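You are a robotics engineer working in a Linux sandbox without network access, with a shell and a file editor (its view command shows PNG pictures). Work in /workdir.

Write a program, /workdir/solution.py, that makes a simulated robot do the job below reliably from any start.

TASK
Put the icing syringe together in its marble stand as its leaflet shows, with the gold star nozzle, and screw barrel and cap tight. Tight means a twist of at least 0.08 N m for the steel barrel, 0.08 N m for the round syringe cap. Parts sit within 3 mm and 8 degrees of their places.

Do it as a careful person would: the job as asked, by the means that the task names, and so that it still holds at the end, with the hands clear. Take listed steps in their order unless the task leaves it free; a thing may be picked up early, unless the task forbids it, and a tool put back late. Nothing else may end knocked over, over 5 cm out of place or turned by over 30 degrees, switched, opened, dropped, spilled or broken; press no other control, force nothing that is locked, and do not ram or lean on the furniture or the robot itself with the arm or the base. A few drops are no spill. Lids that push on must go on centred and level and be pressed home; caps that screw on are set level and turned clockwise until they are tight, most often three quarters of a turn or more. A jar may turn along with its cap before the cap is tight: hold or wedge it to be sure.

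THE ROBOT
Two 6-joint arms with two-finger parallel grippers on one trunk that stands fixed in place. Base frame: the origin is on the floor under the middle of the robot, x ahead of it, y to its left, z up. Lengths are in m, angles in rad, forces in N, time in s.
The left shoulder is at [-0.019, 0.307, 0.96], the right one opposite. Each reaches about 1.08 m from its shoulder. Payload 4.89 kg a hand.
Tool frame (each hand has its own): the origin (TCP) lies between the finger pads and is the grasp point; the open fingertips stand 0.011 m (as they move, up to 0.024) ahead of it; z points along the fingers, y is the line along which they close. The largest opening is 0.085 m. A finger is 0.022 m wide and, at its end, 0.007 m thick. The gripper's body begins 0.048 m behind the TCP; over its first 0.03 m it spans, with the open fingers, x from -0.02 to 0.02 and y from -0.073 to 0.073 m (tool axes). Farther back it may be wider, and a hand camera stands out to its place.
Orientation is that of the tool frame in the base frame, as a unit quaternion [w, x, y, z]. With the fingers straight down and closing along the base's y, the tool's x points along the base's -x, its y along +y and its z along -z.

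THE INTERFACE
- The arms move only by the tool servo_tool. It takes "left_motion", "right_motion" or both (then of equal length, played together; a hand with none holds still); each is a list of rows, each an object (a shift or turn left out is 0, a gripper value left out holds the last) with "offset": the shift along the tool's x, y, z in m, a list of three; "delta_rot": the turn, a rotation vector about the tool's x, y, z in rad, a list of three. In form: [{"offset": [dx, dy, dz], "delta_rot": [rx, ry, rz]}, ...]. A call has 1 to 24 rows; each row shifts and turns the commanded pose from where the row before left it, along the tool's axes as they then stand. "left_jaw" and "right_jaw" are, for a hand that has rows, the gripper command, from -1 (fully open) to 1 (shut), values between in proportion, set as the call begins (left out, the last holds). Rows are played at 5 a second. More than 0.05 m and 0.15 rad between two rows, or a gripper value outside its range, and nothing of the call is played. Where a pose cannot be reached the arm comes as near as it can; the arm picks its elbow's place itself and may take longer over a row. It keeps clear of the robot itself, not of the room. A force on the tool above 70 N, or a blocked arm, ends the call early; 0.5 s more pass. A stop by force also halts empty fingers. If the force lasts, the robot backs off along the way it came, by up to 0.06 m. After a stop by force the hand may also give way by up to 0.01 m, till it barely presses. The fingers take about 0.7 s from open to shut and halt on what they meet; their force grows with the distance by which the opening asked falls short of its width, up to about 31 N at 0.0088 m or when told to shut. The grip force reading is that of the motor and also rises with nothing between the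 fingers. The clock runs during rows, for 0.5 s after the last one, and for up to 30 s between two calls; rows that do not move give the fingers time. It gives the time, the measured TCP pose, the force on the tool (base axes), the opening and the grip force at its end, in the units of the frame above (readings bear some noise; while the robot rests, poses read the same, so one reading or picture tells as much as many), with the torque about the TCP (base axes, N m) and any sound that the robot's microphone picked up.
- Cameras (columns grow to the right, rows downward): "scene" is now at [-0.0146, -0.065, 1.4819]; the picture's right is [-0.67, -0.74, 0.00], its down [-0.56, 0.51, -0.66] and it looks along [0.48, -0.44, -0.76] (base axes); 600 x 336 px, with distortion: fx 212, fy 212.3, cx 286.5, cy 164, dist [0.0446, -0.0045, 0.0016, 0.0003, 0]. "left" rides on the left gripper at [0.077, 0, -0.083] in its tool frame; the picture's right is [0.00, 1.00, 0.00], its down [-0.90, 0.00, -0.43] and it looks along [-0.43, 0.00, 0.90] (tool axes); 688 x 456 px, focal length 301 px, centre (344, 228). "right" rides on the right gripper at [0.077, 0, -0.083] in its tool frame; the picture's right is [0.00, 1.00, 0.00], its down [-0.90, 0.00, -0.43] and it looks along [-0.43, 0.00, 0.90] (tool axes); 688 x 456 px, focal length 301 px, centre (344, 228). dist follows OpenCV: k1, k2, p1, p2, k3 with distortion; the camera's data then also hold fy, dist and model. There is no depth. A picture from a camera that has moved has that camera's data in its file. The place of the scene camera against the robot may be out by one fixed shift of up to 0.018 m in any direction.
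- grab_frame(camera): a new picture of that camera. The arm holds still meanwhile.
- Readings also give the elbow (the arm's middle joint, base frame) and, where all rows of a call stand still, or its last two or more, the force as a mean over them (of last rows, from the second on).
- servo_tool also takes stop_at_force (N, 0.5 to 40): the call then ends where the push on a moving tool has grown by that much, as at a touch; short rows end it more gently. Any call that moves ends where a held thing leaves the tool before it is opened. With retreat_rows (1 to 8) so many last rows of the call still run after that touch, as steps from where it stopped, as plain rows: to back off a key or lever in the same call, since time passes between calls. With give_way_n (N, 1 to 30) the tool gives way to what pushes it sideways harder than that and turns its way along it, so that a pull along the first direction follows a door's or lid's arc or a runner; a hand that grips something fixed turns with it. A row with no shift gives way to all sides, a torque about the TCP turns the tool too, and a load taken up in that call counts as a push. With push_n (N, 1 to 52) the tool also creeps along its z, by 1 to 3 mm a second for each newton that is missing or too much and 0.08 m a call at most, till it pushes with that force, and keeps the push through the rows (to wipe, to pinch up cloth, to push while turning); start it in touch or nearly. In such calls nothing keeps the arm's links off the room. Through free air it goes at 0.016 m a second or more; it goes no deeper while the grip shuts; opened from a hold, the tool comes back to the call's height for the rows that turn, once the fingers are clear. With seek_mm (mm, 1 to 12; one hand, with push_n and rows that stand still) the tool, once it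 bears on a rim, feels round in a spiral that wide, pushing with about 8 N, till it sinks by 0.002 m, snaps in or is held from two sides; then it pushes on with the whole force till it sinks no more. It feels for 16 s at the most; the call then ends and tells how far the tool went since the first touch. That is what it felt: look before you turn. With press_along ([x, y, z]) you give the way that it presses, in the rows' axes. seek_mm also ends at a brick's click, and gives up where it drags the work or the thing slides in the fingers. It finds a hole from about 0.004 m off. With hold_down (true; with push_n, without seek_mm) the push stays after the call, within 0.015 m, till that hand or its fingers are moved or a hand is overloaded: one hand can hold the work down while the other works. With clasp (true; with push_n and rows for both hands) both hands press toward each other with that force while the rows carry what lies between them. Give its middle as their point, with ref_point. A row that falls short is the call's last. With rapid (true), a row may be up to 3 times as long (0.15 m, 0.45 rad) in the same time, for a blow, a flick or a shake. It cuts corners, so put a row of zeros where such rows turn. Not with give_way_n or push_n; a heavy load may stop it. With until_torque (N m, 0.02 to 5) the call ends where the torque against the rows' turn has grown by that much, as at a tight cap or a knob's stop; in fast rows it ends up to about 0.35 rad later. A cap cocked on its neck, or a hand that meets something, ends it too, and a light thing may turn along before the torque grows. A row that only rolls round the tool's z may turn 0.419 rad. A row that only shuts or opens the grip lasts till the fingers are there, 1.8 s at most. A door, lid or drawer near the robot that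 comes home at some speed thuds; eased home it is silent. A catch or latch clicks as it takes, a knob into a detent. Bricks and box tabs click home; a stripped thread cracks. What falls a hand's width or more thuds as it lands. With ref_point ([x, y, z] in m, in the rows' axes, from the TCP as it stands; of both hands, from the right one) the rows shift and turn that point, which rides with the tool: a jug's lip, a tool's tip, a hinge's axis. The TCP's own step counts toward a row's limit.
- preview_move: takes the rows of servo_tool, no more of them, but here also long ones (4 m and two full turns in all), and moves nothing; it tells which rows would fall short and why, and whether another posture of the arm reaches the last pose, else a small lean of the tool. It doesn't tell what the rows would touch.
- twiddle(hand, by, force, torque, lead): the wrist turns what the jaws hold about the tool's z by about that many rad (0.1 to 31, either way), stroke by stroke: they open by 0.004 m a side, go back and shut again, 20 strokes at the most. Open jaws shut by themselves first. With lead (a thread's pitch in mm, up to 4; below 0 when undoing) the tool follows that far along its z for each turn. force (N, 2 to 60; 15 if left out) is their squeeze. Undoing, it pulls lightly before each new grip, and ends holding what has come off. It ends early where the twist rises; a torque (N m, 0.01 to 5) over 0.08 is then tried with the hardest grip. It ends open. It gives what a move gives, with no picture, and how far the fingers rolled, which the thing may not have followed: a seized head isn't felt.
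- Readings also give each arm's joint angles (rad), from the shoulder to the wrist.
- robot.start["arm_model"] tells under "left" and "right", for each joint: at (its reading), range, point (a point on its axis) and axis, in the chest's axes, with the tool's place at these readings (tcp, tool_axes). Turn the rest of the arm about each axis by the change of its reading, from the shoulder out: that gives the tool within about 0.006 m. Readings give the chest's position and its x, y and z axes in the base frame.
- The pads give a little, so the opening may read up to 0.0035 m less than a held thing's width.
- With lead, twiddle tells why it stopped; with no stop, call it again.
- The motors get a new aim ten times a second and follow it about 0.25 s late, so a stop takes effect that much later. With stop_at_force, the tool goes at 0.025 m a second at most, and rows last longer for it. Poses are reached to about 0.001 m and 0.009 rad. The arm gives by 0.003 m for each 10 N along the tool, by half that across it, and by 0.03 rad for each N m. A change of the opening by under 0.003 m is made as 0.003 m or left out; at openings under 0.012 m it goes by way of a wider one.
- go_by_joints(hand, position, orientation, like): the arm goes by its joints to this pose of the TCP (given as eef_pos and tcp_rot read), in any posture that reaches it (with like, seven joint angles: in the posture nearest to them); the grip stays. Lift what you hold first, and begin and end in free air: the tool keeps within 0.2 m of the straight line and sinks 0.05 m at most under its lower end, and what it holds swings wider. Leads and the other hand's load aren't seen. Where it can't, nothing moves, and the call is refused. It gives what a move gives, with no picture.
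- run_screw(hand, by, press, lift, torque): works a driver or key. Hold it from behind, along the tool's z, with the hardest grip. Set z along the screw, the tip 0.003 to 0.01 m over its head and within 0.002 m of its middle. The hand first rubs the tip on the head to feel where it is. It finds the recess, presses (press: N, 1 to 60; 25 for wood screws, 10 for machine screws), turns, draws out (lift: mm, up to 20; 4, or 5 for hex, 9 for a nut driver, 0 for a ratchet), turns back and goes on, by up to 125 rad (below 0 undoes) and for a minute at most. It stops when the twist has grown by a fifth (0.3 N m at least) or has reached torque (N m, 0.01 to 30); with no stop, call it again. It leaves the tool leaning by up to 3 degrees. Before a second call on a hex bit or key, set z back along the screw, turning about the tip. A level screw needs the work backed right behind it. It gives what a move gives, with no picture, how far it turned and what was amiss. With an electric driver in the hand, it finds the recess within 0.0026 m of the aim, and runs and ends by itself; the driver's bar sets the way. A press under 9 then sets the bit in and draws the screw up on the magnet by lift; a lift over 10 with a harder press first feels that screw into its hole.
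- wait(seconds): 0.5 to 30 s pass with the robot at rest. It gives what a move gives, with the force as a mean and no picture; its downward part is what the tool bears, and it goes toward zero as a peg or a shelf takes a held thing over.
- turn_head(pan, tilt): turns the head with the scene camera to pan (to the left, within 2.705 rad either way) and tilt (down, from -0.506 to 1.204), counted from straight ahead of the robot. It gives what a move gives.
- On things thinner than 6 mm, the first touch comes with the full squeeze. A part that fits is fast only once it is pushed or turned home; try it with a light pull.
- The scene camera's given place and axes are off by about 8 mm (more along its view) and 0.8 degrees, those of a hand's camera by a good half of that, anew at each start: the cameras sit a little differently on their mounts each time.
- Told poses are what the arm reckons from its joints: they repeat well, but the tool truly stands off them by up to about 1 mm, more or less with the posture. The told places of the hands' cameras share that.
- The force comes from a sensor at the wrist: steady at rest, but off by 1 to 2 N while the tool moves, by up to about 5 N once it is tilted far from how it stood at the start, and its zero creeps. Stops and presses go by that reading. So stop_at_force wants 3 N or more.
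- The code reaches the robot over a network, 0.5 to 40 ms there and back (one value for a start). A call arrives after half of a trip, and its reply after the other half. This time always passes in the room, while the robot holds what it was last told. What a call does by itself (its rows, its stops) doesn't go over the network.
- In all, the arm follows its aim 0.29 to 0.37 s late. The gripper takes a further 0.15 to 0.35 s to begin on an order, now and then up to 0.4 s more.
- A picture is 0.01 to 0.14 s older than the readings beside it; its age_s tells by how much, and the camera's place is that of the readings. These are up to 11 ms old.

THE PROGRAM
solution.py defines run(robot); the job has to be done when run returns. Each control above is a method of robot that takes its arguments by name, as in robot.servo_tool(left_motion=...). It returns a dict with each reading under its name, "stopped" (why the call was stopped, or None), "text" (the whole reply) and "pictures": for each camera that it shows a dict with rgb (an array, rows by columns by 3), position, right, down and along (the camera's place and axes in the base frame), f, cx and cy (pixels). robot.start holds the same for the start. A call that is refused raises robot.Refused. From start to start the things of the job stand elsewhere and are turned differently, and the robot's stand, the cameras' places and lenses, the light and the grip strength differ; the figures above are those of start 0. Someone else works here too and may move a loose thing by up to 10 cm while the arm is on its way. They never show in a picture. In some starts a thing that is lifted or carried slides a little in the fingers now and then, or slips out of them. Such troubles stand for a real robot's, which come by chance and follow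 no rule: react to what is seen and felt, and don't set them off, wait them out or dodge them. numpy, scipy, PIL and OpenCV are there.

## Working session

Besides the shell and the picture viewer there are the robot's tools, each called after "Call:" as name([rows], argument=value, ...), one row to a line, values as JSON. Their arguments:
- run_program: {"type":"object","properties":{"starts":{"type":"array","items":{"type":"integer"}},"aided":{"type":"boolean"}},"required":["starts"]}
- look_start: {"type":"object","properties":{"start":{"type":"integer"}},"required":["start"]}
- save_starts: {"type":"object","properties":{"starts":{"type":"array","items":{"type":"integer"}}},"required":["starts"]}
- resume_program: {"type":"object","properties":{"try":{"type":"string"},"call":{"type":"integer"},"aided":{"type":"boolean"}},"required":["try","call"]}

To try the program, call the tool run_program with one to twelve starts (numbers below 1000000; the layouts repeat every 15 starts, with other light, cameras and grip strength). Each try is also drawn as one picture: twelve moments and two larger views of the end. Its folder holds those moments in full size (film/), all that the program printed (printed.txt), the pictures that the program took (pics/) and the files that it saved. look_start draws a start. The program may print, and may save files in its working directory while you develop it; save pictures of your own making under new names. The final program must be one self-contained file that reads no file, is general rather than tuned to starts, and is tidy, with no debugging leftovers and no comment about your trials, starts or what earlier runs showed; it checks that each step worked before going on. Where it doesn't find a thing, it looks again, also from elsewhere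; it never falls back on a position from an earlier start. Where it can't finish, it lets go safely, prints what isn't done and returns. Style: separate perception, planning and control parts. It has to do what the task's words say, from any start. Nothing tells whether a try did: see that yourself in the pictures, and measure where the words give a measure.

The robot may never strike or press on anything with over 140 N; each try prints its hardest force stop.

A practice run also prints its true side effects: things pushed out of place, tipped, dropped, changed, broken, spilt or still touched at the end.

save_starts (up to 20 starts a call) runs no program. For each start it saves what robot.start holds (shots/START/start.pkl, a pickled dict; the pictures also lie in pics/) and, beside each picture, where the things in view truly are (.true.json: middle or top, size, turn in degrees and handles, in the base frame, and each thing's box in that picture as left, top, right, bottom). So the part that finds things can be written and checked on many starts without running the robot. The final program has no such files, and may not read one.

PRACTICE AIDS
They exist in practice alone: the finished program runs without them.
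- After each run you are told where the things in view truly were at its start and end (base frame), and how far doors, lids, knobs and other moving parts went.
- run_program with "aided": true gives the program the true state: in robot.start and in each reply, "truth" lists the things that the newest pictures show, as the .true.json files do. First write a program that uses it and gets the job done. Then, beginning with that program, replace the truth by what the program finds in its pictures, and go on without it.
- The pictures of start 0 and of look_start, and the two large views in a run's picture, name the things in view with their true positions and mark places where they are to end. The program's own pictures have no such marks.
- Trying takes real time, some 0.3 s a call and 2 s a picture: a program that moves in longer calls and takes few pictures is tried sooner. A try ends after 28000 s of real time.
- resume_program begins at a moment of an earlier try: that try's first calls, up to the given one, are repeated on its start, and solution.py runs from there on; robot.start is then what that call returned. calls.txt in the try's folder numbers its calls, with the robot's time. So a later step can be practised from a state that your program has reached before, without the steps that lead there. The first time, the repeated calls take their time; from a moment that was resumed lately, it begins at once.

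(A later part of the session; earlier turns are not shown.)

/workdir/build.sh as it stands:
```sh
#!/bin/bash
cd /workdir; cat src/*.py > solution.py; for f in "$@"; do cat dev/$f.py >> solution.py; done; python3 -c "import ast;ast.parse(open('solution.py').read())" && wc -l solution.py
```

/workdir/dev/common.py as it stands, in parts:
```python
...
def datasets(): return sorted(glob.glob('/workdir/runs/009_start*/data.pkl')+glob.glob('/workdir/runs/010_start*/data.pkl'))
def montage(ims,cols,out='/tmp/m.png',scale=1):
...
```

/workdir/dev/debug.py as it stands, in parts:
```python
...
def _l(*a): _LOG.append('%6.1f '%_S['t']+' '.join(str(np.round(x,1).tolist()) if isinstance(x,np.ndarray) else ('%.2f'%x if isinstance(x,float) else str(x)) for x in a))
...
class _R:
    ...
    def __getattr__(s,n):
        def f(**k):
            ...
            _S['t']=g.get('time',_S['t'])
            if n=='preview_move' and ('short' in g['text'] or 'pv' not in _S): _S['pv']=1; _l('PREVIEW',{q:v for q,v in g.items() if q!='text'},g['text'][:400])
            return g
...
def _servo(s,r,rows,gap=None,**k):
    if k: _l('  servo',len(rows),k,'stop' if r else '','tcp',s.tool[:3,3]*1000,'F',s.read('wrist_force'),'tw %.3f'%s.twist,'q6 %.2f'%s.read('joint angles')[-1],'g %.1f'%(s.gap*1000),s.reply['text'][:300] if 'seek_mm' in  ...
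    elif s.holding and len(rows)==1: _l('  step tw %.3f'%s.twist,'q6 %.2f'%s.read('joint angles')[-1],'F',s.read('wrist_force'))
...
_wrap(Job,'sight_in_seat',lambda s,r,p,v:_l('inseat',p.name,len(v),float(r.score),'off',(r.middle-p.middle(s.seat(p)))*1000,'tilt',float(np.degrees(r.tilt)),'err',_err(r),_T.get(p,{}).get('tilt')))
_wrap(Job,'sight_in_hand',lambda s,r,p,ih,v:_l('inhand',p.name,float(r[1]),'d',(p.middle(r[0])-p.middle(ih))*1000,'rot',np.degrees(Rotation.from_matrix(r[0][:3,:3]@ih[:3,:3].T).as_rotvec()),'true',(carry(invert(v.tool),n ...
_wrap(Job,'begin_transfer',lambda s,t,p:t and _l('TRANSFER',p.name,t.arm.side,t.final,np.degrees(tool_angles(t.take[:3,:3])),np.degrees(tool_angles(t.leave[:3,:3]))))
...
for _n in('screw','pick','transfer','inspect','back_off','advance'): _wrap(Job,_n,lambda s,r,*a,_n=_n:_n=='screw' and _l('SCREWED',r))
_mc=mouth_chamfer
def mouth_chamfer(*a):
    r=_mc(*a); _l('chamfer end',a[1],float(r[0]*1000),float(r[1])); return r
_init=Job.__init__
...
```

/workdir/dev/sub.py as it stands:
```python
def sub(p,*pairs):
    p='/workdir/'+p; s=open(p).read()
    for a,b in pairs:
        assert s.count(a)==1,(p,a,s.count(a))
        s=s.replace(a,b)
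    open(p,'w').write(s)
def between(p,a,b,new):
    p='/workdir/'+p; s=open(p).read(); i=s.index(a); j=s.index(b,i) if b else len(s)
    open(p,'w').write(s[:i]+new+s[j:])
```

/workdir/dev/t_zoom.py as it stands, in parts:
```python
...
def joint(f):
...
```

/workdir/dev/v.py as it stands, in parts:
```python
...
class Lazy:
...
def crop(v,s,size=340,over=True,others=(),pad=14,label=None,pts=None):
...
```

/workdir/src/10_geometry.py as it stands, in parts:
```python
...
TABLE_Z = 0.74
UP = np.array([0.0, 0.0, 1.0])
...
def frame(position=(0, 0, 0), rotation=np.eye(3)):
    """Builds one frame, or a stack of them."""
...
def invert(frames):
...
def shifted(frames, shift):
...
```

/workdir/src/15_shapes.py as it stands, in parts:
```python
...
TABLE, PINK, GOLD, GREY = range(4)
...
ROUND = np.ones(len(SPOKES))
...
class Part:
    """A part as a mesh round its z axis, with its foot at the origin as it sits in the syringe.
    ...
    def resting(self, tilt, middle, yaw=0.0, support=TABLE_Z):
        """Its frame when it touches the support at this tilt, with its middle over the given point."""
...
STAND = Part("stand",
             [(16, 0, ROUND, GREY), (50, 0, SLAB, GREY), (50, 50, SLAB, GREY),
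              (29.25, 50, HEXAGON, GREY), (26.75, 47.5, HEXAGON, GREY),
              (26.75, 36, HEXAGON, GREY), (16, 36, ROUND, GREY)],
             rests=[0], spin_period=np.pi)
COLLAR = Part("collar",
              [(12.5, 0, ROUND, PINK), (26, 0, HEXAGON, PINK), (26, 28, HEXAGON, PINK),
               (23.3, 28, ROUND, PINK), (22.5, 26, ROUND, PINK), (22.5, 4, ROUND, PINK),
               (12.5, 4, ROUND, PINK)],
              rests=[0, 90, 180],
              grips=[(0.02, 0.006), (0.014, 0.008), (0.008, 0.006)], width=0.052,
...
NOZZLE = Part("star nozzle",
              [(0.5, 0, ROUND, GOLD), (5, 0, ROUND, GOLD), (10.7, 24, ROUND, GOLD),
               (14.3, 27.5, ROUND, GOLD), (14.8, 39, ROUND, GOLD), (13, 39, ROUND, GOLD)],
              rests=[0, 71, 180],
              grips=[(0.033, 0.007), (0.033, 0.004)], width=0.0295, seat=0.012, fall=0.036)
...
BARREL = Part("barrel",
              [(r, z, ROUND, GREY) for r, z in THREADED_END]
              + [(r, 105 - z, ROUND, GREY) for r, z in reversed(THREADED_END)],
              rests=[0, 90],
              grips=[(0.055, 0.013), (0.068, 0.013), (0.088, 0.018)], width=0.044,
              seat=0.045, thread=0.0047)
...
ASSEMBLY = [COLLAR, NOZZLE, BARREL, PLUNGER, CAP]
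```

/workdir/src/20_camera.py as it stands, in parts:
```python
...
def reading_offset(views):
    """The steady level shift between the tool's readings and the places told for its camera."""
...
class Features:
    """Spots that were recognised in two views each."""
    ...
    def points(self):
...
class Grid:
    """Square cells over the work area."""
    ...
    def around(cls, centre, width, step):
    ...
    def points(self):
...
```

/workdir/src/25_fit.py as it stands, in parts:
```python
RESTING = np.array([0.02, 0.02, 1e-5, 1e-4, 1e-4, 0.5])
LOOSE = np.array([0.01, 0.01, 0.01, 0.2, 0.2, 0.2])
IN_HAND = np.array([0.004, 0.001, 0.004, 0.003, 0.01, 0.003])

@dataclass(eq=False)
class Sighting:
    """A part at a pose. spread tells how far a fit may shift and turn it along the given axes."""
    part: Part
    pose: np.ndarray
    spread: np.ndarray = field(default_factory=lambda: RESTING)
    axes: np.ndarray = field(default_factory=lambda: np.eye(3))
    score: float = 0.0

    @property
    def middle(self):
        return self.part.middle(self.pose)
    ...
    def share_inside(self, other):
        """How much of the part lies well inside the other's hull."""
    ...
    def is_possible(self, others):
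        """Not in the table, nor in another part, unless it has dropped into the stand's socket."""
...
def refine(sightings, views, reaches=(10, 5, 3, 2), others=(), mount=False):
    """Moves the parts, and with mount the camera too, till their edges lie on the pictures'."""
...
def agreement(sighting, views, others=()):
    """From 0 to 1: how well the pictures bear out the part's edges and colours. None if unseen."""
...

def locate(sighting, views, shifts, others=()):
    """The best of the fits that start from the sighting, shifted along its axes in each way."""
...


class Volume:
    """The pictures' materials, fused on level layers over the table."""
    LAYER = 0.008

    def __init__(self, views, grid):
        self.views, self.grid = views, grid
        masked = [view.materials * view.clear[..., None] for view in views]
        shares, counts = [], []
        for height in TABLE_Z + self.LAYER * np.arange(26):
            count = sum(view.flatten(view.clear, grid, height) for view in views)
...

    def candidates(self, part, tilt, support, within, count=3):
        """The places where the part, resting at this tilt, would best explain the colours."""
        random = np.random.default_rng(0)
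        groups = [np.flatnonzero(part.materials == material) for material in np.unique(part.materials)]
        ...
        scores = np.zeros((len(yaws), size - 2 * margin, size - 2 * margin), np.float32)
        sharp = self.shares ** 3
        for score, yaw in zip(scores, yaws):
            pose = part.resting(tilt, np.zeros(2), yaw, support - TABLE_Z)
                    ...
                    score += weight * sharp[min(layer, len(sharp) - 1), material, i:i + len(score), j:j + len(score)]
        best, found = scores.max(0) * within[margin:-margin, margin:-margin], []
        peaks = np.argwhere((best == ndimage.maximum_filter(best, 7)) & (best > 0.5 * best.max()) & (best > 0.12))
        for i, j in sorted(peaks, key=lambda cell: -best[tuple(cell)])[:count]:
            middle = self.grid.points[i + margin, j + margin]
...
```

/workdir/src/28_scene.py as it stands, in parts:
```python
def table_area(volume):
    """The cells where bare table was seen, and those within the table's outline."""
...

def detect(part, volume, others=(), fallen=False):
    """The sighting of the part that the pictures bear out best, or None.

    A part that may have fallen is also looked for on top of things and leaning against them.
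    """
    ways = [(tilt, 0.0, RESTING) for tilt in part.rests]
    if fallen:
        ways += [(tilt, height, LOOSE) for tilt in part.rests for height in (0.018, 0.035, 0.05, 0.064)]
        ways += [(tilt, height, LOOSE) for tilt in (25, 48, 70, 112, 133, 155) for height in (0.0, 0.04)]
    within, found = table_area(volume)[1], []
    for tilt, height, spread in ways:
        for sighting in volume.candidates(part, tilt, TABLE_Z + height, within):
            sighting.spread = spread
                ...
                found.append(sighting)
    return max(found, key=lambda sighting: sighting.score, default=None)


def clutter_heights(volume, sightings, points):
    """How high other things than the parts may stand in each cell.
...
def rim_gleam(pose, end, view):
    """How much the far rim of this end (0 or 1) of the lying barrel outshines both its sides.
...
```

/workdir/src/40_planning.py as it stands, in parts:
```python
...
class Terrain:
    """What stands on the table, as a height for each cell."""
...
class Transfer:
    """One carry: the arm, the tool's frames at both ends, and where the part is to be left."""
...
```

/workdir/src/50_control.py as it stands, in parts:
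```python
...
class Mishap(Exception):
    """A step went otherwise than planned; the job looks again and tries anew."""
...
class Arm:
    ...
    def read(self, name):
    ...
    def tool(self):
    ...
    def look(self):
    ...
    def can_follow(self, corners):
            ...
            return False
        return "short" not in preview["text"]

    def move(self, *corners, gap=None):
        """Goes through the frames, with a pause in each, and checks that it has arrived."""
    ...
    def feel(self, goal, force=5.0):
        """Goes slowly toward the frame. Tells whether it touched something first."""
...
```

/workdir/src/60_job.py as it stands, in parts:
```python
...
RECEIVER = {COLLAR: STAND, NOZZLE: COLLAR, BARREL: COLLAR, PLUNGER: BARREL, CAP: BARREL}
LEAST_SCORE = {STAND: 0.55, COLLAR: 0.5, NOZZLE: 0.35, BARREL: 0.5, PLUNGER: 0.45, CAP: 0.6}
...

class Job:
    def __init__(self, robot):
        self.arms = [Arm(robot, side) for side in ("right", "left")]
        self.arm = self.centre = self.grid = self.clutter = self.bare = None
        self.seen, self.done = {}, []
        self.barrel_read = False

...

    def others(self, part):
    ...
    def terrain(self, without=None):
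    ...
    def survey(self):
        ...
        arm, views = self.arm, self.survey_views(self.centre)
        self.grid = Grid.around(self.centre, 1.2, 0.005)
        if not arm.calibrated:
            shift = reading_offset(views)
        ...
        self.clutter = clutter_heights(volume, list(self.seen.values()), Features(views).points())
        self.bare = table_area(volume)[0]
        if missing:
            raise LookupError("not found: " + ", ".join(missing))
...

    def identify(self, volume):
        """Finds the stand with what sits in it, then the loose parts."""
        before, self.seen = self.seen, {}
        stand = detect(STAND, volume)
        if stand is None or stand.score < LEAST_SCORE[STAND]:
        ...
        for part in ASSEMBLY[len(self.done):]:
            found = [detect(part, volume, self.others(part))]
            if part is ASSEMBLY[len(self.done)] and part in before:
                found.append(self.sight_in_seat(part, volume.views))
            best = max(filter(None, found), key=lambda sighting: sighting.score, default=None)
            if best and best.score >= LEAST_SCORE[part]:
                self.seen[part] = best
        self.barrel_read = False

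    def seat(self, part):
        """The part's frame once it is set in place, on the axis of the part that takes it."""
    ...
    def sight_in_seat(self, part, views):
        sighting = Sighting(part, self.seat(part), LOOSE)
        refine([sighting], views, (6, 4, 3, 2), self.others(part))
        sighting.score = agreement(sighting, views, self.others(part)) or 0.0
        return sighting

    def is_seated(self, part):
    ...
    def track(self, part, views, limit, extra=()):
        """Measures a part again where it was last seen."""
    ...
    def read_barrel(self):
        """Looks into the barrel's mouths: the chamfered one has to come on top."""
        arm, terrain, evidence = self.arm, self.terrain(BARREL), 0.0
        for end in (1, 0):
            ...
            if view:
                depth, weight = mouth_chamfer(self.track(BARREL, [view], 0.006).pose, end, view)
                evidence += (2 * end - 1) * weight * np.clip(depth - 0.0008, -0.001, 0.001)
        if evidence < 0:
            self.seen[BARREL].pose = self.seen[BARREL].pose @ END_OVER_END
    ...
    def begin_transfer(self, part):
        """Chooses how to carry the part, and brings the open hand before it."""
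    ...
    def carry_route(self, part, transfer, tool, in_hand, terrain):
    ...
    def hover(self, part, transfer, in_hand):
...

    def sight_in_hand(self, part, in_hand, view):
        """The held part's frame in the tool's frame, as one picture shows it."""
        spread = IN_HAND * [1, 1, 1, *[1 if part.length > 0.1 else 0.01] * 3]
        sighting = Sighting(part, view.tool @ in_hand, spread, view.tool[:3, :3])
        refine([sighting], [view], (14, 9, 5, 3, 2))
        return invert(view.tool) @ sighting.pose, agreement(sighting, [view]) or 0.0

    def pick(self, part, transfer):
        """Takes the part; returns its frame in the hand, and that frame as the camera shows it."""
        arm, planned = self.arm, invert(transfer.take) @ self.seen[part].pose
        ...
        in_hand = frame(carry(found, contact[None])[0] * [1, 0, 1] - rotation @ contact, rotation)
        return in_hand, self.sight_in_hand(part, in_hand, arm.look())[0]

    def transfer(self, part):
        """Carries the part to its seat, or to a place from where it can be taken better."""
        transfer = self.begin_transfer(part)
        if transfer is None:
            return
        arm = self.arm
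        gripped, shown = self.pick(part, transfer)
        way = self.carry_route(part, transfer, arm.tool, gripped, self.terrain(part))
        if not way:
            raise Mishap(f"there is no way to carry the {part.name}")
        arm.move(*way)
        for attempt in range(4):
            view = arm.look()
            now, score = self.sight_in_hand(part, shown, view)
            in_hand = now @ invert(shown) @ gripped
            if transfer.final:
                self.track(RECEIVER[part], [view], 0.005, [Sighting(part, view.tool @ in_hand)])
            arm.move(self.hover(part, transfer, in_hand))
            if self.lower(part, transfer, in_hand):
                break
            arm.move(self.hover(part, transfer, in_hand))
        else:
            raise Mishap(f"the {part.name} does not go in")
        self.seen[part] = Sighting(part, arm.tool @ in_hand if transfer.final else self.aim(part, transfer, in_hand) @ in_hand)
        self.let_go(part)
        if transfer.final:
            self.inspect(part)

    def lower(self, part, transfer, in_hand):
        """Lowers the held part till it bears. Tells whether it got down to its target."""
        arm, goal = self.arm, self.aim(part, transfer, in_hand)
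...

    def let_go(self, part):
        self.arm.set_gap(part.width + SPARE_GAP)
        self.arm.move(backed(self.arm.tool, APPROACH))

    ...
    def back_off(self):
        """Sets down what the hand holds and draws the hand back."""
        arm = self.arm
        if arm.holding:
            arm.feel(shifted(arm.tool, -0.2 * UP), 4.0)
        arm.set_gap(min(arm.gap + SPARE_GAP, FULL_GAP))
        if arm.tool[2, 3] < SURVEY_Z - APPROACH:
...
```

```bash
cd /workdir && cat > dev/t2.py <<'E'
__name__='x'
exec(open('dev/v.py').read())
np.set_printoptions(precision=1,suppress=True,linewidth=200)
L=Lazy('011'); a=56
V=L[a:a+8]; T=V[-1].truth; vol=Volume(V,Grid.around([.57,-.52],1.2,.005)); st=detect(STAND,vol); O=[st,L[56].seen[COLLAR],L[56].seen[NOZZLE]]
c=np.array(T[BARREL]['centre']); w=table_area(vol)[1]
best=[]
for y in np.radians(np.arange(0,360,15)):
    s=Sighting(BARREL,BARREL.resting(57,c,y),LOOSE); refine([s],V,others=O); s.score=agreement(s,V,O) or 0; best.append(s)
s=max(best,key=lambda s:s.score); print(s.score,(s.middle-c)*1000,np.degrees(s.tilt),s.is_possible(O),s.share_inside(st))
for tilt in(48,70):
    print([((q.middle-c)*1000) for q in vol.candidates(BARREL,tilt,TABLE_Z,w,10)])
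montage([crop(v,s,340,True,O,60) for v in V],4)
E
python3 dev/t2.py
```

```text
0.7423577512442976 [-0.9  1.3 -0.5] 57.692283551176466 True 0.0
[array([ 254. , -356. ,    4.2]), array([ 214. , -336. ,    4.2]), array([259. ,  19. ,   4.2]), array([-16. , -31. ,   4.2]), array([ 249. , -176. ,    4.2]), array([-51. , -71. ,   4.2]), array([ -1. , -11. ,   4.2]), array([-56. , -96. ,   4.2]), array([ 19. , -41. ,   4.2]), array([ 219. , -161. ,    4.2])]
[array([-61. , -76. ,  -8.4]), array([ 239. , -361. ,   -8.4]), array([-36. , -51. ,  -8.4]), array([ 19. , -86. ,  -8.4]), array([ -11. , -116. ,   -8.4]), array([249. ,  19. ,  -8.4]), array([ 224. , -116. ,   -8.4]), array([ 224. , -316. ,   -8.4]), array([ 264. , -281. ,   -8.4]), array([229. , -16. ,  -8.4])]
```

View /tmp/m.png

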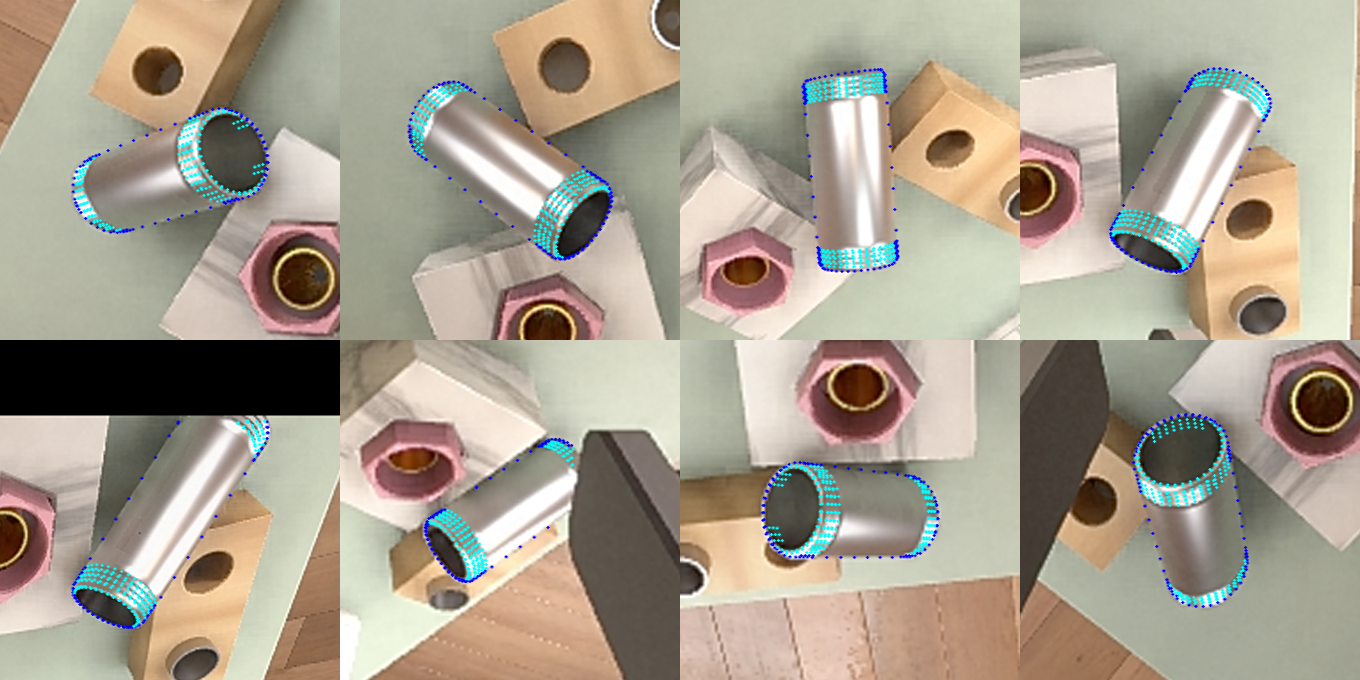

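```bash
cd /workdir && cat > dev/t2.py <<'E'
__name__='x'
exec(open('dev/v.py').read())
np.set_printoptions(precision=1,suppress=True,linewidth=200)
L=Lazy('011'); ims=[]
s=L[18].seen[NOZZLE]
for i in(3,5,6,17,18,19):
    ims.append(crop(L[i],s,380,False)); 
for i in(3,5,6,17,18,19):
    ims.append(crop(L[i],s,380,True)); 
o=[]
for k in(0,3,4): o+=[ims[k],ims[k+6]]
v=L[20]; q=Sighting(NOZZLE,v.tool@invert(L[19].tool)@s.pose); o+=[crop(v,q,380,False),crop(v,q,380,True)]
for i in(21,22): o+=[crop(L[i],L[i].seen[NOZZLE],380,False,pad=30),crop(L[i],L[23].seen[NOZZLE],380,True,list(L[23].seen.values()),pad=30)]
montage(o,4)
E
python3 dev/t2.py
```

```text
(no output)
```

View /tmp/m.png

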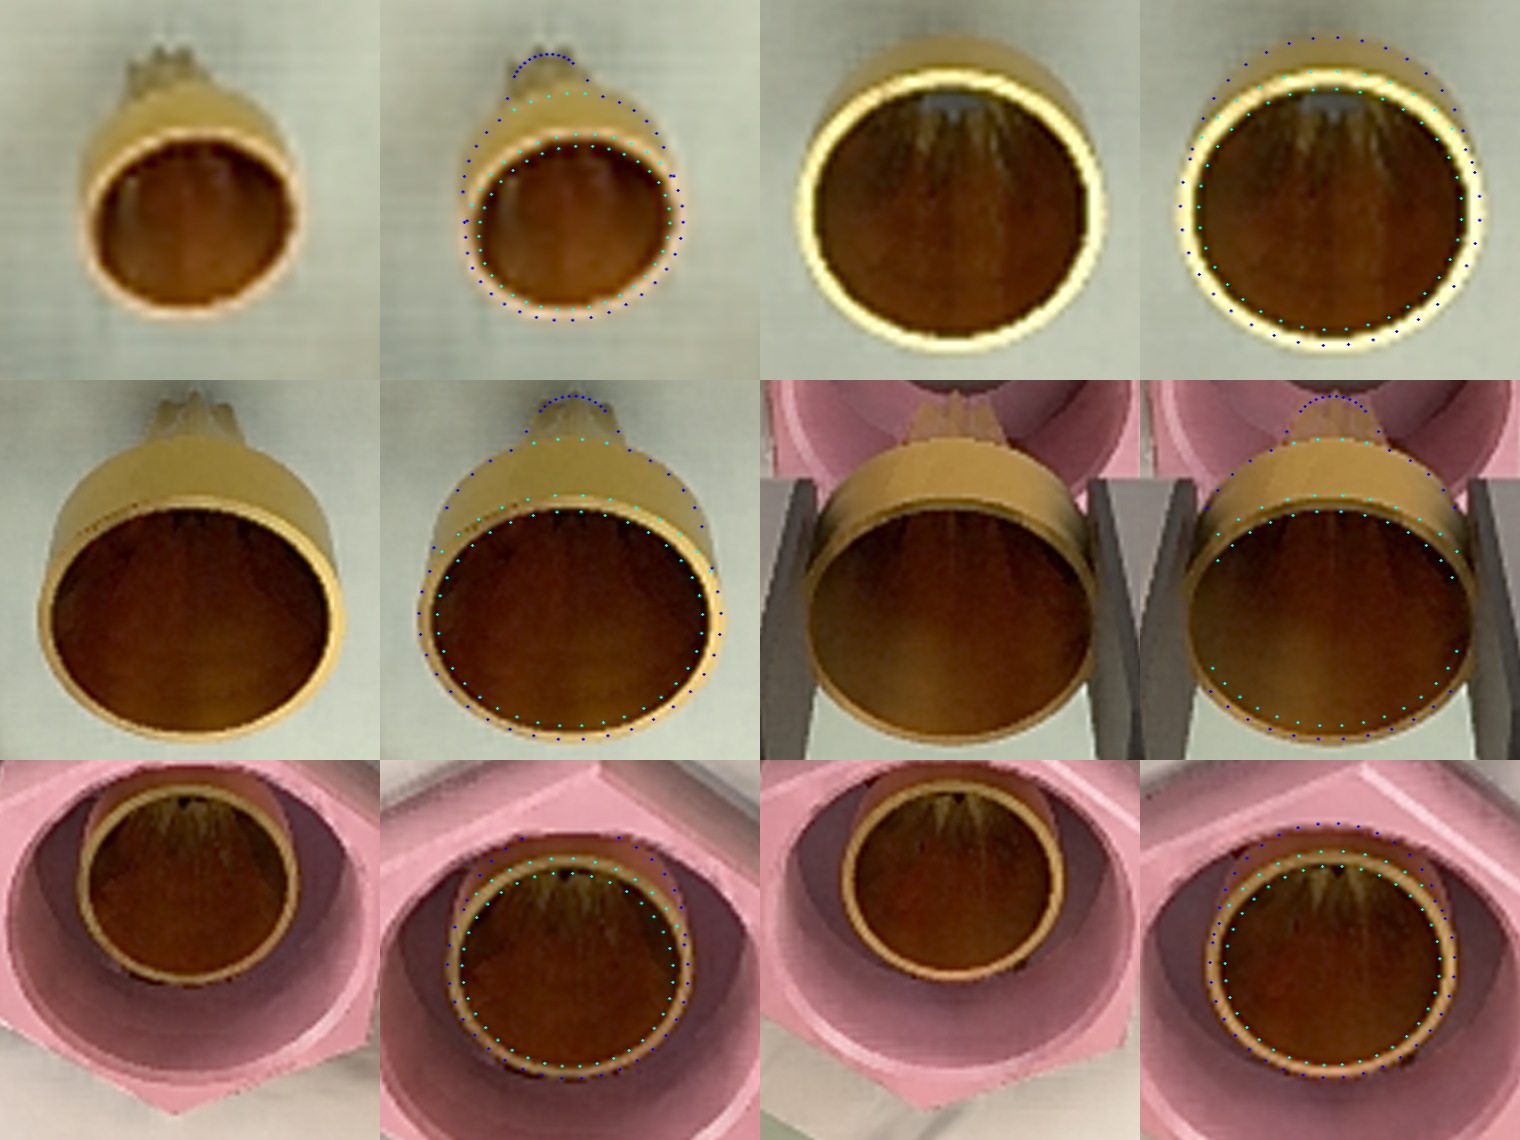

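```bash
cd /workdir && cat > dev/t2.py <<'E'
import sys; sys.argv=sys.argv[:1]
exec(open('dev/t_zoom.py').read())
np.set_printoptions(precision=2,suppress=True,linewidth=200)
D=[]
for k in(0,1,3,4,5,6,7,8,9,10,11,13):
    d,V,n,S,T=joint(datasets()[k]); b=reading_offset(V[:n])
    for v in V: v.tool=shifted(v.tool,b)
    I=[i for i,l in enumerate(d['log']) if l['tag']=='held star nozzle']
    D.append((V[:n],S[NOZZLE].pose,[(V[i],[t for t in d['log'][i]['truth'] if t['name']=='star nozzle'][0]) for i in I[:1]]))
for rt,ri,rb,zb,tip,top in((14.8,13,14.3,27.5,5,39),(15,13.8,14.9,26.8,5.6,39),(15,13.6,15,26,5.6,38),(15,13.6,15,26,6,38.5),(15.2,13.6,15,26,6,38),(15,13.5,15,27,6,38)):
    P=Part('n',[(0.5,0,ROUND,GOLD),(tip,0,ROUND,GOLD),(11,zb-2,ROUND,GOLD),(rb,zb,ROUND,GOLD),(rt,top,ROUND,GOLD),(ri,top,ROUND,GOLD)],[0])
    a=[];e=[];sc=[];z=[]
    for V,pose,H in D:
        s=Sighting(P,pose.copy()); refine([s],V,(3,2,2)); a.append(agreement(s,V))
        s=Sighting(P,s.pose,RESTING+[0,0,.01,0,0,0]); refine([s],V,(3,2,2)); z.append(s.pose[2,3]-TABLE_Z)
        for v,t in H:
            if t['tilt']>5: continue
            q=locate(Sighting(P,frame(np.array(t['centre'])-.019*UP),IN_HAND*[1,1,1,.01,.01,.01],v.tool[:3,:3]),[v],[(0,0,0)]); e.append((q.pose[:3,3]+.019*UP-t['centre'])@v.tool[:3,:3]*1000); sc.append(q.score)
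    print((rt,ri,rb,zb,tip,top),'survey %.2f min %.2f dz %.1f'%(np.mean(a),min(a),np.mean(z)*1000),'hand %.2f'%np.mean(sc),np.mean(e,0),np.std(e,0))
E
python3 dev/t2.py
```

```text
(14.8, 13, 14.3, 27.5, 5, 39) survey 0.51 min 0.40 dz 0.2 hand 0.79 [-0.11  0.29  1.48] [1.6  0.65 2.38]
(15, 13.8, 14.9, 26.8, 5.6, 39) survey 0.46 min 0.36 dz 0.5 hand 0.72 [-2.29  0.3   3.67] [0.98 0.66 1.37]
(15, 13.6, 15, 26, 5.6, 38) survey 0.48 min 0.36 dz 0.3 hand 0.78 [-2.6   0.34  3.3 ] [1.31 0.67 2.  ]
(15, 13.6, 15, 26, 6, 38.5) survey 0.46 min 0.37 dz 1.0 hand 0.76 [-3.16  0.33  4.38] [1.17 0.68 1.87]
(15.2, 13.6, 15, 26, 6, 38) survey 0.44 min 0.30 dz 0.9 hand 0.79 [-3.13  0.32  4.1 ] [1.53 0.67 2.31]
(15, 13.5, 15, 27, 6, 38) survey 0.48 min 0.37 dz 0.7 hand 0.78 [-1.88  0.29  2.59] [1.39 0.64 2.11]
```

```bash
cd /workdir && python3 - <<'E'
exec(open('dev/sub.py').read())
sub('src/25_fit.py',
('''    def candidates(self, part, tilt, support, within, count=3):
        """The places where the part, resting at this tilt, would best explain the colours."""
''','''    def candidates(self, part, tilt, support, floor):
        """The places where the part, resting at this tilt, would best explain the colours over the floor."""
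'''),
("        sharp = self.shares ** 3\n","        sharp = self.shares ** 3 * (self.LEVELS[:, None, None, None] >= floor)\n"),
("    LAYER = 0.008\n\n","    LAYER = 0.008\n    LEVELS = TABLE_Z + LAYER * np.arange(26)\n\n"),
("for height in TABLE_Z + self.LAYER * np.arange(26):","for height in self.LEVELS:"),
("best, found = scores.max(0) * within[margin:-margin, margin:-margin], []","best, found = scores.max(0), []"),
("[:count]:","[:4]:"))
sub('src/28_scene.py',
("def detect(part, volume, others=(), fallen=False):","def detect(part, volume, others, occupied, fallen=False):"),
("""    A part that may have fallen is""","""    occupied tells up to which height each cell is known to be taken by other things.
    A part that may have fallen is"""),
("""    ways = [(tilt, 0.0, RESTING) for tilt in part.rests]
    if fallen:
        ways += [(tilt, height, LOOSE) for tilt in part.rests for""","""    ways = [(tilt, 0.0, RESTING) for tilt in part.rests]
    if fallen:
        ways = [(tilt, height, LOOSE) for tilt in part.rests for"""),
("    within, found = table_area(volume)[1], []\n","    floor, found = np.where(table_area(volume)[1], occupied, np.inf), []\n"),
("TABLE_Z + height, within)","TABLE_Z + height, floor)"),
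("is also looked for on top of things and leaning against them","is looked for on top of things and leaning against them instead"))
sub('src/60_job.py',
("        self.arm = self.centre = self.grid = self.clutter = self.bare = None\n        self.seen, self.done = {}, []\n",
 "        self.arm = self.centre = self.grid = self.clutter = self.fixtures = self.bare = self.load = None\n        self.seen, self.done = {}, []\n"),
("        self.grid = Grid.around(self.centre, 1.2, 0.005)\n","        self.grid = self.grid or Grid.around(self.centre, 1.3, 0.005)\n"),
("        self.bare = table_area(volume)[0]\n","        self.fixtures = self.clutter if self.fixtures is None else self.fixtures\n        self.bare = table_area(volume)[0]\n"),
("stand = detect(STAND, volume)","stand = detect(STAND, volume, [], TABLE_Z)"),
("""            found = [detect(part, volume, self.others(part))]
            if part is ASSEMBLY[len(self.done)] and part in before:
                found.append(self.sight_in_seat(part, volume.views))
            best = max(filter(None, found), key=lambda sighting: sighting.score, default=None)
            if best and best.score >= LEAST_SCORE[part]:
                self.seen[part] = best
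""","""            others = self.others(part)
            fixtures = np.full(volume.grid.points.shape[:2], TABLE_Z) if self.fixtures is None else self.fixtures
            occupied = Terrain(self.grid, fixtures, others).heights[::2, ::2]
            best = detect(part, volume, others, occupied)
            if part is ASSEMBLY[len(self.done)] and self.fixtures is not None:
                best = likeliest([best, self.sight_in_seat(part, volume.views)])
            if self.fixtures is not None and (best is None or best.score < LEAST_SCORE[part] + 0.08):
                best = likeliest([best, detect(part, volume, others, occupied, fallen=True)])
            if best and best.score >= LEAST_SCORE[part]:
                self.seen[part] = best
"""),
("        before, self.seen = self.seen, {}\n","        self.seen = {}\n"),
("""        sighting = Sighting(part, self.seat(part), LOOSE)
        refine([sighting], views, (6, 4, 3, 2), self.others(part))
        sighting.score = agreement(sighting, views, self.others(part)) or 0.0
        return sighting
""","""        heights = [0.0, -0.005, 0.006, 0.012, 0.019]
        return locate(Sighting(part, self.seat(part), LOOSE), views, np.outer(heights, UP), self.others(part))
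"""),
("""                depth, weight = mouth_chamfer(self.track(BARREL, [view], 0.006).pose, end, view)
                evidence += (2 * end - 1) * weight * np.clip(depth - 0.0008, -0.001, 0.001)
""","""                gleam = rim_gleam(self.track(BARREL, [view], 0.006).pose, end, view)
                evidence += 0.0 if gleam is None else (2 * end - 1) * (gleam - 0.25)
"""),
("arm, terrain, evidence = self.arm, self.terrain(BARREL), 0.0","arm, evidence = self.arm, 0.0"),
("""        sighting = Sighting(part, view.tool @ in_hand, spread, view.tool[:3, :3])
        refine([sighting], [view], (14, 9, 5, 3, 2))
        return invert(view.tool) @ sighting.pose, agreement(sighting, [view]) or 0.0
""","""        shifts = [(x, 0, z) for x, z in itertools.product(np.arange(-slide, slide + 1e-4, 0.003), repeat=2)]
        sighting = locate(Sighting(part, view.tool @ in_hand, spread, view.tool[:3, :3]), [view], shifts)
        return invert(view.tool) @ sighting.pose, sighting.score
"""),
("def sight_in_hand(self, part, in_hand, view):","def sight_in_hand(self, part, in_hand, view, slide):"),
('"""Takes the part; returns its frame in the hand, and that frame as the camera shows it."""','"""Takes the part, and notes how it sits in the hand and how the camera shows that."""'),
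("        return in_hand, self.sight_in_hand(part, in_hand, arm.look())[0]\n",
 "        shown = self.sight_in_hand(part, in_hand, arm.look(), 0.003)[0]\n        in_hand[1, 3] += (part.middle(shown) - part.middle(in_hand))[1]\n        self.load = Load(part, in_hand, shown, Transfer(arm, arm.tool, arm.tool, pose, False))\n"),
("class Job:\n",'''@dataclass
class Load:
    """A held part: its frame in the hand as gripped and as the camera then showed it, and the way back."""
    part: Part
    gripped: np.ndarray
    shown: np.ndarray
    way_back: Transfer


class Job:
'''))
between('src/60_job.py','    def transfer(self, part):','    def lower(','''    def transfer(self, part):
        """Carries the part to its seat, or to a place from where it can be taken better."""
        transfer = self.begin_transfer(part)
        if transfer:
            self.pick(part, transfer)
            self.deliver(transfer)
            if transfer.final:
                self.inspect(part)

    def deliver(self, transfer):
        """Carries the held part to the transfer's target, sets it down there and lets go."""
        arm, load, part = self.arm, self.load, self.load.part
        way = self.carry_route(part, transfer, arm.tool, load.gripped, self.terrain(part))
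        if not way:
            raise Mishap(f"there is no way to carry the {part.name}")
        arm.move(*way)
        for attempt in range(4):
            view = arm.look()
            shown = self.sight_in_hand(part, load.shown, view, 0.009)[0]
            load.gripped, load.shown = shown @ invert(load.shown) @ load.gripped, shown
            if transfer.final:
                self.track(RECEIVER[part], [view], 0.005, [Sighting(part, view.tool @ load.gripped)])
            arm.move(self.hover(part, transfer, load.gripped))
            if self.lower(part, transfer, load.gripped):
                self.seen[part] = Sighting(part, self.aim(part, transfer, load.gripped) @ load.gripped)
                return self.let_go(part)
            arm.move(self.hover(part, transfer, load.gripped))
        raise Mishap(f"the {part.name} does not go in")

''')
sub('src/60_job.py',('''        """Sets down what the hand holds and draws the hand back."""
        arm = self.arm
        if arm.holding:
            arm.feel(shifted(arm.tool, -0.2 * UP), 4.0)
''','''        """Puts back what the hand holds and draws the hand back."""
        arm = self.arm
        if arm.holding and self.load:
            try:
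                self.deliver(self.load.way_back)
            except Mishap:
                if arm.holding:
                    arm.feel(shifted(arm.tool, -0.2 * UP), 4.0)
        self.load = None
'''),
('''    def let_go(self, part):
''','''    def let_go(self, part):
        self.load = None
'''))
sub('src/25_fit.py',('def locate(','''def likeliest(sightings):
    return max(filter(None, sightings), key=lambda sighting: sighting.score, default=None)


def locate('''))
sub('src/28_scene.py',("    return max(found, key=lambda sighting: sighting.score, default=None)","    return likeliest(found)"))
sub('dev/debug.py',("lambda s,r,p,ih,v:_l('inhand'","lambda s,r,p,ih,v,*a:_l('inhand'"),
("_mc=mouth_chamfer\ndef mouth_chamfer(*a):\n    r=_mc(*a); _l('chamfer end',a[1],float(r[0]*1000),float(r[1])); return r","_mc=rim_gleam\ndef rim_gleam(*a):\n    r=_mc(*a); _l('gleam end',a[1],r and float(r)); return r"),
("s.reply['text'][:300] if 'seek_mm' in k else ''","s.reply['text'].split('\\n')[-1][:200] if 'seek_mm' in k else ''"),
("_l('PREVIEW',{q:v for q,v in g.items() if q!='text'},g['text'][:400])","_l('PREVIEW',g['text'][:300].replace('\\n',' '))"),
(" or 'pv' not in _S","")
)
E
cat > dev/t1.py <<'E'
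__name__='x'
exec(open('dev/v.py').read())
np.set_printoptions(precision=1,suppress=True,linewidth=200)
L=Lazy('011'); grid=Grid.around([.57,-.52],1.3,.005); fix=np.full((260,260),TABLE_Z)
for a in(1,56,65):
    V=L[a:a+8]; T=V[-1].truth; vol=Volume(V,grid); st=detect(STAND,vol,[],TABLE_Z); O=[st]
    if a>1: O+=[L[56].seen[COLLAR],L[56].seen[NOZZLE]]
    for p in ASSEMBLY[2*(a>1):]:
      for fallen in(False,True)[:1+(a>1 and p is BARREL)]:
        t=time.time(); s=detect(p,vol,O,Terrain(grid,fix,O).heights[::2,::2],fallen)
        print(a,p.name,fallen,s and ('%.2f tilt %.0f (%s) %s'%(s.score,np.degrees(s.tilt),T[p]['tilt'],(s.middle-T[p]['centre'])*1000)),'%.1fs'%(time.time()-t))
      if s: O.append(s)
    if a==1: fix=clutter_heights(vol,O,Features(V).points())
E
python3 dev/t1.py; grep -n "PREVIEW" runs/011_start5/log.txt | cut -c1-60; grep "PREVIEW" runs/011_start5/log.txt | tail -1 | rev | cut -c1-400 | rev
```

```text
1 collar False 0.86 tilt 0 (0) [-1.   1.2 -0. ] 1.8s
1 star nozzle False 0.48 tilt 0 (0) [-0.1  0.7  0.5] 0.8s
1 barrel False 0.74 tilt 90 (90) [-0.9  1.1 -0.1] 2.1s
1 plunger False 0.79 tilt 0 (0) [-1.   0.6  0. ] 1.5s
1 cap False 0.95 tilt 0 (0) [-0.9  1.1  0.5] 1.6s
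56 barrel False 0.37 tilt 0 (123) [ 464.9 -131.2    6.5] 1.8s
56 barrel True 0.68 tilt 122 (123) [-1.   1.3 -0.5] 19.3s
56 plunger False 0.78 tilt 0 (0) [-1.   0.8  0. ] 1.9s
56 cap False 0.95 tilt 0 (0) [-0.9  1.3  0.5] 1.0s
65 barrel False 0.39 tilt 90 (123) [ 470.7 -410.8  -24.1] 1.7s
65 barrel True 0.69 tilt 58 (123) [-0.9  1.2 -0.5] 19.4s
65 plunger False 0.77 tilt 0 (0) [-1.   0.6  0. ] 2.0s
65 cap False 0.96 tilt 0 (0) [-1.   1.2  0.5] 0.7s
2:   8.1 PREVIEW {'stopped': None, 'every row is in reach': bash: rev: command not found
bash: rev: command not found
```

```bash
cd /workdir && python3 - <<'E'
exec(open('dev/sub.py').read())
sub('src/50_control.py',('return "short" not in preview["text"]','return "every row is in reach" in preview["text"]'))
sub('dev/debug.py',("('short' in g['text'])","'every row is in reach' not in g['text']"))
E
./build.sh debug
```

```text
1667 solution.py
```

Call:
run_program(starts=[5], aided=true)

```text
start 5: the program ran to its end; ended at 781 s after 489 calls; force stops 0; side effects: none; picture: runs/012_start5/film.png
truly, at the start (base frame, m): marble syringe stand middle [0.567, -0.481, 0.765], turned 175.0 degrees; six-sided collar middle [0.429, -0.379, 0.754], turned 151.0 degrees; star nozzle middle [0.534, -0.374, 0.759], turned -85.0 degrees; plunger middle [0.72, -0.669, 0.809], turned 23.0 degrees; steel barrel middle [0.423, -0.559, 0.762], turned -61.0 degrees; round syringe cap middle [0.52, -0.635, 0.749], turned 180.0 degrees; nozzle block middle [0.655, -0.36, 0.758], turned -90.0 degrees; plain nozzle middle [0.685, -0.36, 0.767], turned -90.0 degrees; hulled strawberry middle [0.465, -0.821, 0.761], turned -90.0 degrees; hulled strawberry middle [0.525, -0.821, 0.761], turned 120.0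 degrees
truly, at the end (base frame, m): marble syringe stand middle [0.567, -0.481, 0.765], turned 171.0 degrees; six-sided collar middle [0.568, -0.482, 0.79], turned 171.0 degrees; star nozzle middle [0.568, -0.482, 0.771], turned -151.0 degrees; plunger middle [0.72, -0.669, 0.809], turned 23.0 degrees; steel barrel middle [0.568, -0.482, 0.833], turned -55.0 degrees; round syringe cap middle [0.52, -0.635, 0.749], turned 180.0 degrees; plain nozzle middle [0.685, -0.36, 0.767], turned -90.0 degrees; nozzle block middle [0.655, -0.36, 0.758], turned -90.0 degrees; icing syringe leaflet middle [0.894, -0.564, 0.873], turned -91.0 degrees
Looking again: a move was stopped: stopped in row 13 (right hand): the torque grew by the amount asked; the commanded pose is now the measured one.
Looking again: a move was stopped: stopped in row 3 (right hand): the torque grew by the amount asked; the commanded pose is now the measured one.
Looking again: a move was stopped: stopped in row 3 (right hand): the torque grew by the amount asked; the commanded pose is now the measured one.
Looking again: a move was stopped: stopped in row 3 (right hand): the torque grew by the amount asked; the commanded pose is now the measured one.
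Looking again: a move was stopped: stopped in row 3 (right hand): the torque grew by the amount asked; the commanded pose is now the measured one.
Looking again: a move was stopped: stopped in row 3 (right hand): the torque grew by the amount asked; the commanded pose is now the measured one.
Looking again: a move was stopped: stopped in row 3 (right hand): the torque grew by the amount asked; the commanded pose is now the measured one.
Looking again: a move was stopped: stopped in row 3 (right hand): the torque grew by the amount asked; the commanded pose is now the measured one.
Looking again: a move was stopped: stopped in row 3 (right hand): the torque grew by the amount asked; the commanded pose is now the measured one.
Looking again: a move was stopped: stopped in row 3 (right hand): the torque grew by the amount asked; the commanded pose is now the measured one.
Looking again: a move was stopped: stopped in row 3 (right hand): the torque grew by the amount asked; the commanded pose is now the measured one.
Not done: barrel, plunger, cap.
```

```bash
cd /workdir && sed -n 18,75p runs/012_start5/log.txt | cut -c1-200
```

```text
 106.0   servo 18 {'stop_at_force': 5.0}  tcp [533.6, -372.6, 789.9] F [0.4, -0.7, 0.1] tw -0.001 q6 -1.12 g 45.9 
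 106.0 track star nozzle pick sta 0.80 [-0.3, 0.7, 0.5] at [533.7, -373.3]
 107.7 grip star nozzle g 30.1 F [0.1, -0.5, -0.2] tw 0.010
 107.7 inhand star nozzle 0.79 d [1.2, 0.2, -1.8] rot [-0.0, -0.0, 0.0] true [0.4, -1.0, -0.5]
 112.6 inhand star nozzle 0.84 d [0.4, -0.1, -0.7] rot [-0.0, 0.0, -0.0] true [-2.1, -0.7, 1.1]
 112.6 track collar transfer 0.80 [-0.1, 1.4, 0.6] at [565.9, -479.6]
 117.4   servo 18 {'stop_at_force': 4.0} stop tcp [566.8, -480.1, 825.5] F [1.0, -0.6, -0.5] tw 0.009 q6 -0.30 g 30.1 
 118.4 lower True foot-target [0.2, 0.1, 25.9] F [-0.2, -0.5, -0.5]
 133.2 track stand inspect  0.93 [-0.5, 1.0, -0.0] at [566.5, -480.0]
 133.2 track collar inspect  0.73 [-0.6, 1.4, 0.6] at [566.4, -479.6]
 133.2 inseat star nozzle 2 0.77 off [0.5, -1.1, 1.3] tilt 4.68 err [-0.0, 0.3, 1.8] 0
 140.6 track barrel read_bar 0.69 [-0.8, 0.9, -0.1] at [422.2, -558.1]
 140.6 gleam end 1 0.59
 149.1 track barrel read_bar 0.75 [-0.4, 0.9, -0.1] at [422.6, -558.1]
 149.1 gleam end 0 0.02
 149.1 barrel dir 1.00
 153.9 TRANSFER barrel right True [-60.9, 0.0, -30.0] [-49.7, -0.0, 60.0]
 153.9 track barrel pick bar 0.61 [-0.1, 0.4, -0.1] at [422.9, -558.6]
 158.3   servo 18 {'stop_at_force': 5.0}  tcp [425.8, -565.5, 770.5] F [-0.1, -0.4, 0.5] tw -0.015 q6 0.21 g 60.5 
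 158.3 track barrel pick bar 0.74 [-0.6, 0.5, -0.1] at [422.4, -558.5]
 160.8 grip barrel g 44.0 F [-0.4, -0.1, 0.5] tw -0.028
 160.8 inhand barrel 0.74 d [-0.1, -0.0, 0.1] rot [0.0, -0.1, -0.0] true [-0.1, 0.0, -0.2]
 166.8 inhand barrel 0.79 d [1.0, 0.1, -0.8] rot [0.0, -0.0, -0.0] true [0.4, -0.9, 0.4]
 166.8 track collar transfer 0.54 [-1.7, 3.1, 0.6] at [565.3, -477.9]
 171.5   servo 10 {'stop_at_force': 4.0} stop tcp [560.3, -472.4, 845.4] F [2.4, -2.9, -2.0] tw -0.051 q6 0.48 g 44.0 
 171.5 lower True foot-target [0.3, -0.6, -0.3] F [2.4, -2.9, -2.0]
 187.3 track stand inspect  0.90 [-0.7, 1.0, -0.0] at [566.3, -480.0]
 187.3 track collar inspect  0.87 [-0.8, 1.3, 0.6] at [566.2, -478.7]
 187.3 inseat barrel 2 0.72 off [-0.1, -0.7, 0.2] tilt 0.17 err [-0.9, 0.7, 0.7] 0
 196.5 track barrel screw ba 0.77 [-1.0, 0.5, 0.7] at [566.0, -479.5]
 200.8   servo 18 {'stop_at_force': 5.0}  tcp [566.0, -479.3, 876.3] F [-0.4, 0.3, -0.1] tw 0.020 q6 -2.81 g 59.5 
 203.1 grip barrel g 43.1 F [-0.6, 0.5, -0.4] tw 0.020
 204.7   servo 5 {'push_n': 6.0, 'until_torque': 0.06}  tcp [566.1, -479.3, 876.1] F [-1.1, 0.6, 7.1] tw 0.030 q6 -2.31 g 43.1 
 210.1   servo 24 {'until_torque': 0.06}  tcp [566.2, -479.4, 875.2] F [0.3, 0.0, 4.9] tw 0.050 q6 -0.86 g 43.1 
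 215.5   servo 24 {'until_torque': 0.06}  tcp [566.2, -479.5, 874.9] F [1.1, -0.3, 2.6] tw 0.010 q6 0.58 g 43.1 
 222.6   servo 24 {'until_torque': 0.06}  tcp [566.1, -479.4, 874.1] F [0.3, -0.6, 0.3] tw 0.030 q6 2.02 g 43.1 
 225.8   servo 13 {'until_torque': 0.06}  tcp [566.0, -479.7, 873.8] F [0.1, -0.8, -0.5] tw 0.020 q6 2.79 g 43.1 
 239.5 grip barrel g 43.7 F [-0.3, 0.4, 0.0] tw -0.000
 245.7   servo 24 {'until_torque': 0.06}  tcp [566.8, -479.8, 873.3] F [-0.3, -0.5, -0.7] tw 0.020 q6 -1.36 g 43.7 
 251.1   servo 24 {'until_torque': 0.06}  tcp [566.7, -479.9, 873.2] F [0.7, 0.3, -0.6] tw 0.020 q6 0.08 g 43.7 
 254.4 MISHAP in screw barrel a move was stopped: stopped in row 13 (right hand): the torque grew by the amount asked; the commanded pose is now the measured one {'stand': ([0.567, -0.481, 0.765], 0),
 259.1   servo 13 {'stop_at_force': 5.0}  tcp [566.3, -479.8, 922.3] F [0.3, -0.3, -0.4] tw 0.000 q6 0.81 g 59.5 
 283.5 inseat barrel 7 0.72 off [0.5, 0.1, -5.6] tilt 0.36 err [-0.6, 0.9, -1.1] 0
 283.5 identify 7 | and 0.70 t0 [-1.1, 0.9, -0.0] | lar 0.00 t0 [-1.1, 0.9, -0.0] | zle 0.00 t0 [-1.1, 0.9, 0.5] | rel 0.72 t0 [-0.6, 0.9, -1.1] | ger 0.79 t0 [-1.1, 0.5, 0.0] | cap 0.96 t0 [-0.9, 1.1
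 283.5 survey cam [1.8, 3.5, -1.1, -4.3, -8.1, 2.3] stand [-1.1, 0.9, -0.0] cpu 32.35
 293.9 track barrel screw ba 0.66 [-1.1, 1.5, -1.1] at [565.9, -479.5]
 298.3   servo 18 {'stop_at_force': 5.0}  tcp [565.6, -479.3, 876.9] F [0.3, 0.3, 0.6] tw 0.010 q6 -2.81 g 60.5 
 300.3 grip barrel g 44.0 F [0.2, -0.2, 0.5] tw -0.000
 301.3 MISHAP in screw barrel a move was stopped: stopped in row 3 (right hand): the torque grew by the amount asked; the commanded pose is now the measured one {'stand': ([0.567, -0.481, 0.765], 0), 
 305.9   servo 13 {'stop_at_force': 5.0}  tcp [565.6, -479.2, 925.8] F [0.1, 0.4, -0.4] tw -0.020 q6 -2.74 g 60.1 
 337.9 inseat barrel 8 0.66 off [0.3, -0.1, -5.6] tilt 0.25 err [-0.7, 1.1, -1.1] 0
 337.9 identify 8 | and 0.70 t0 [-1.0, 1.1, -0.0] | lar 0.00 t0 [-1.0, 1.1, -0.0] | zle 0.00 t0 [-1.0, 1.1, 0.5] | rel 0.66 t0 [-0.7, 1.1, -1.1] | ger 0.78 t0 [-1.0, 0.7, 0.0] | cap 0.96 t0 [-1.0, 1.3
 337.9 survey cam [1.8, 3.5, -1.1, -4.3, -8.1, 2.3] stand [-1.0, 1.1, -0.0] cpu 40.73
 348.0 track barrel screw ba 0.68 [-1.0, 1.3, -1.1] at [566.0, -479.7]
 352.4   servo 18 {'stop_at_force': 5.0}  tcp [566.9, -480.1, 876.7] F [-0.1, 0.4, -0.4] tw 0.010 q6 -2.81 g 60.1 
 354.6 grip barrel g 44.0 F [-0.4, 0.3, 0.1] tw 0.010
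 355.7 MISHAP in screw barrel a move was stopped: stopped in row 3 (right hand): the torque grew by the amount asked; the commanded pose is now the measured one {'stand': ([0.567, -0.481, 0.765], 0), 
 360.3   servo 13 {'stop_at_force': 5.0}  tcp [566.6, -480.3, 926.5] F [0.3, 0.1, -0.6] tw -0.020 q6 -2.71 g 60.1 
```

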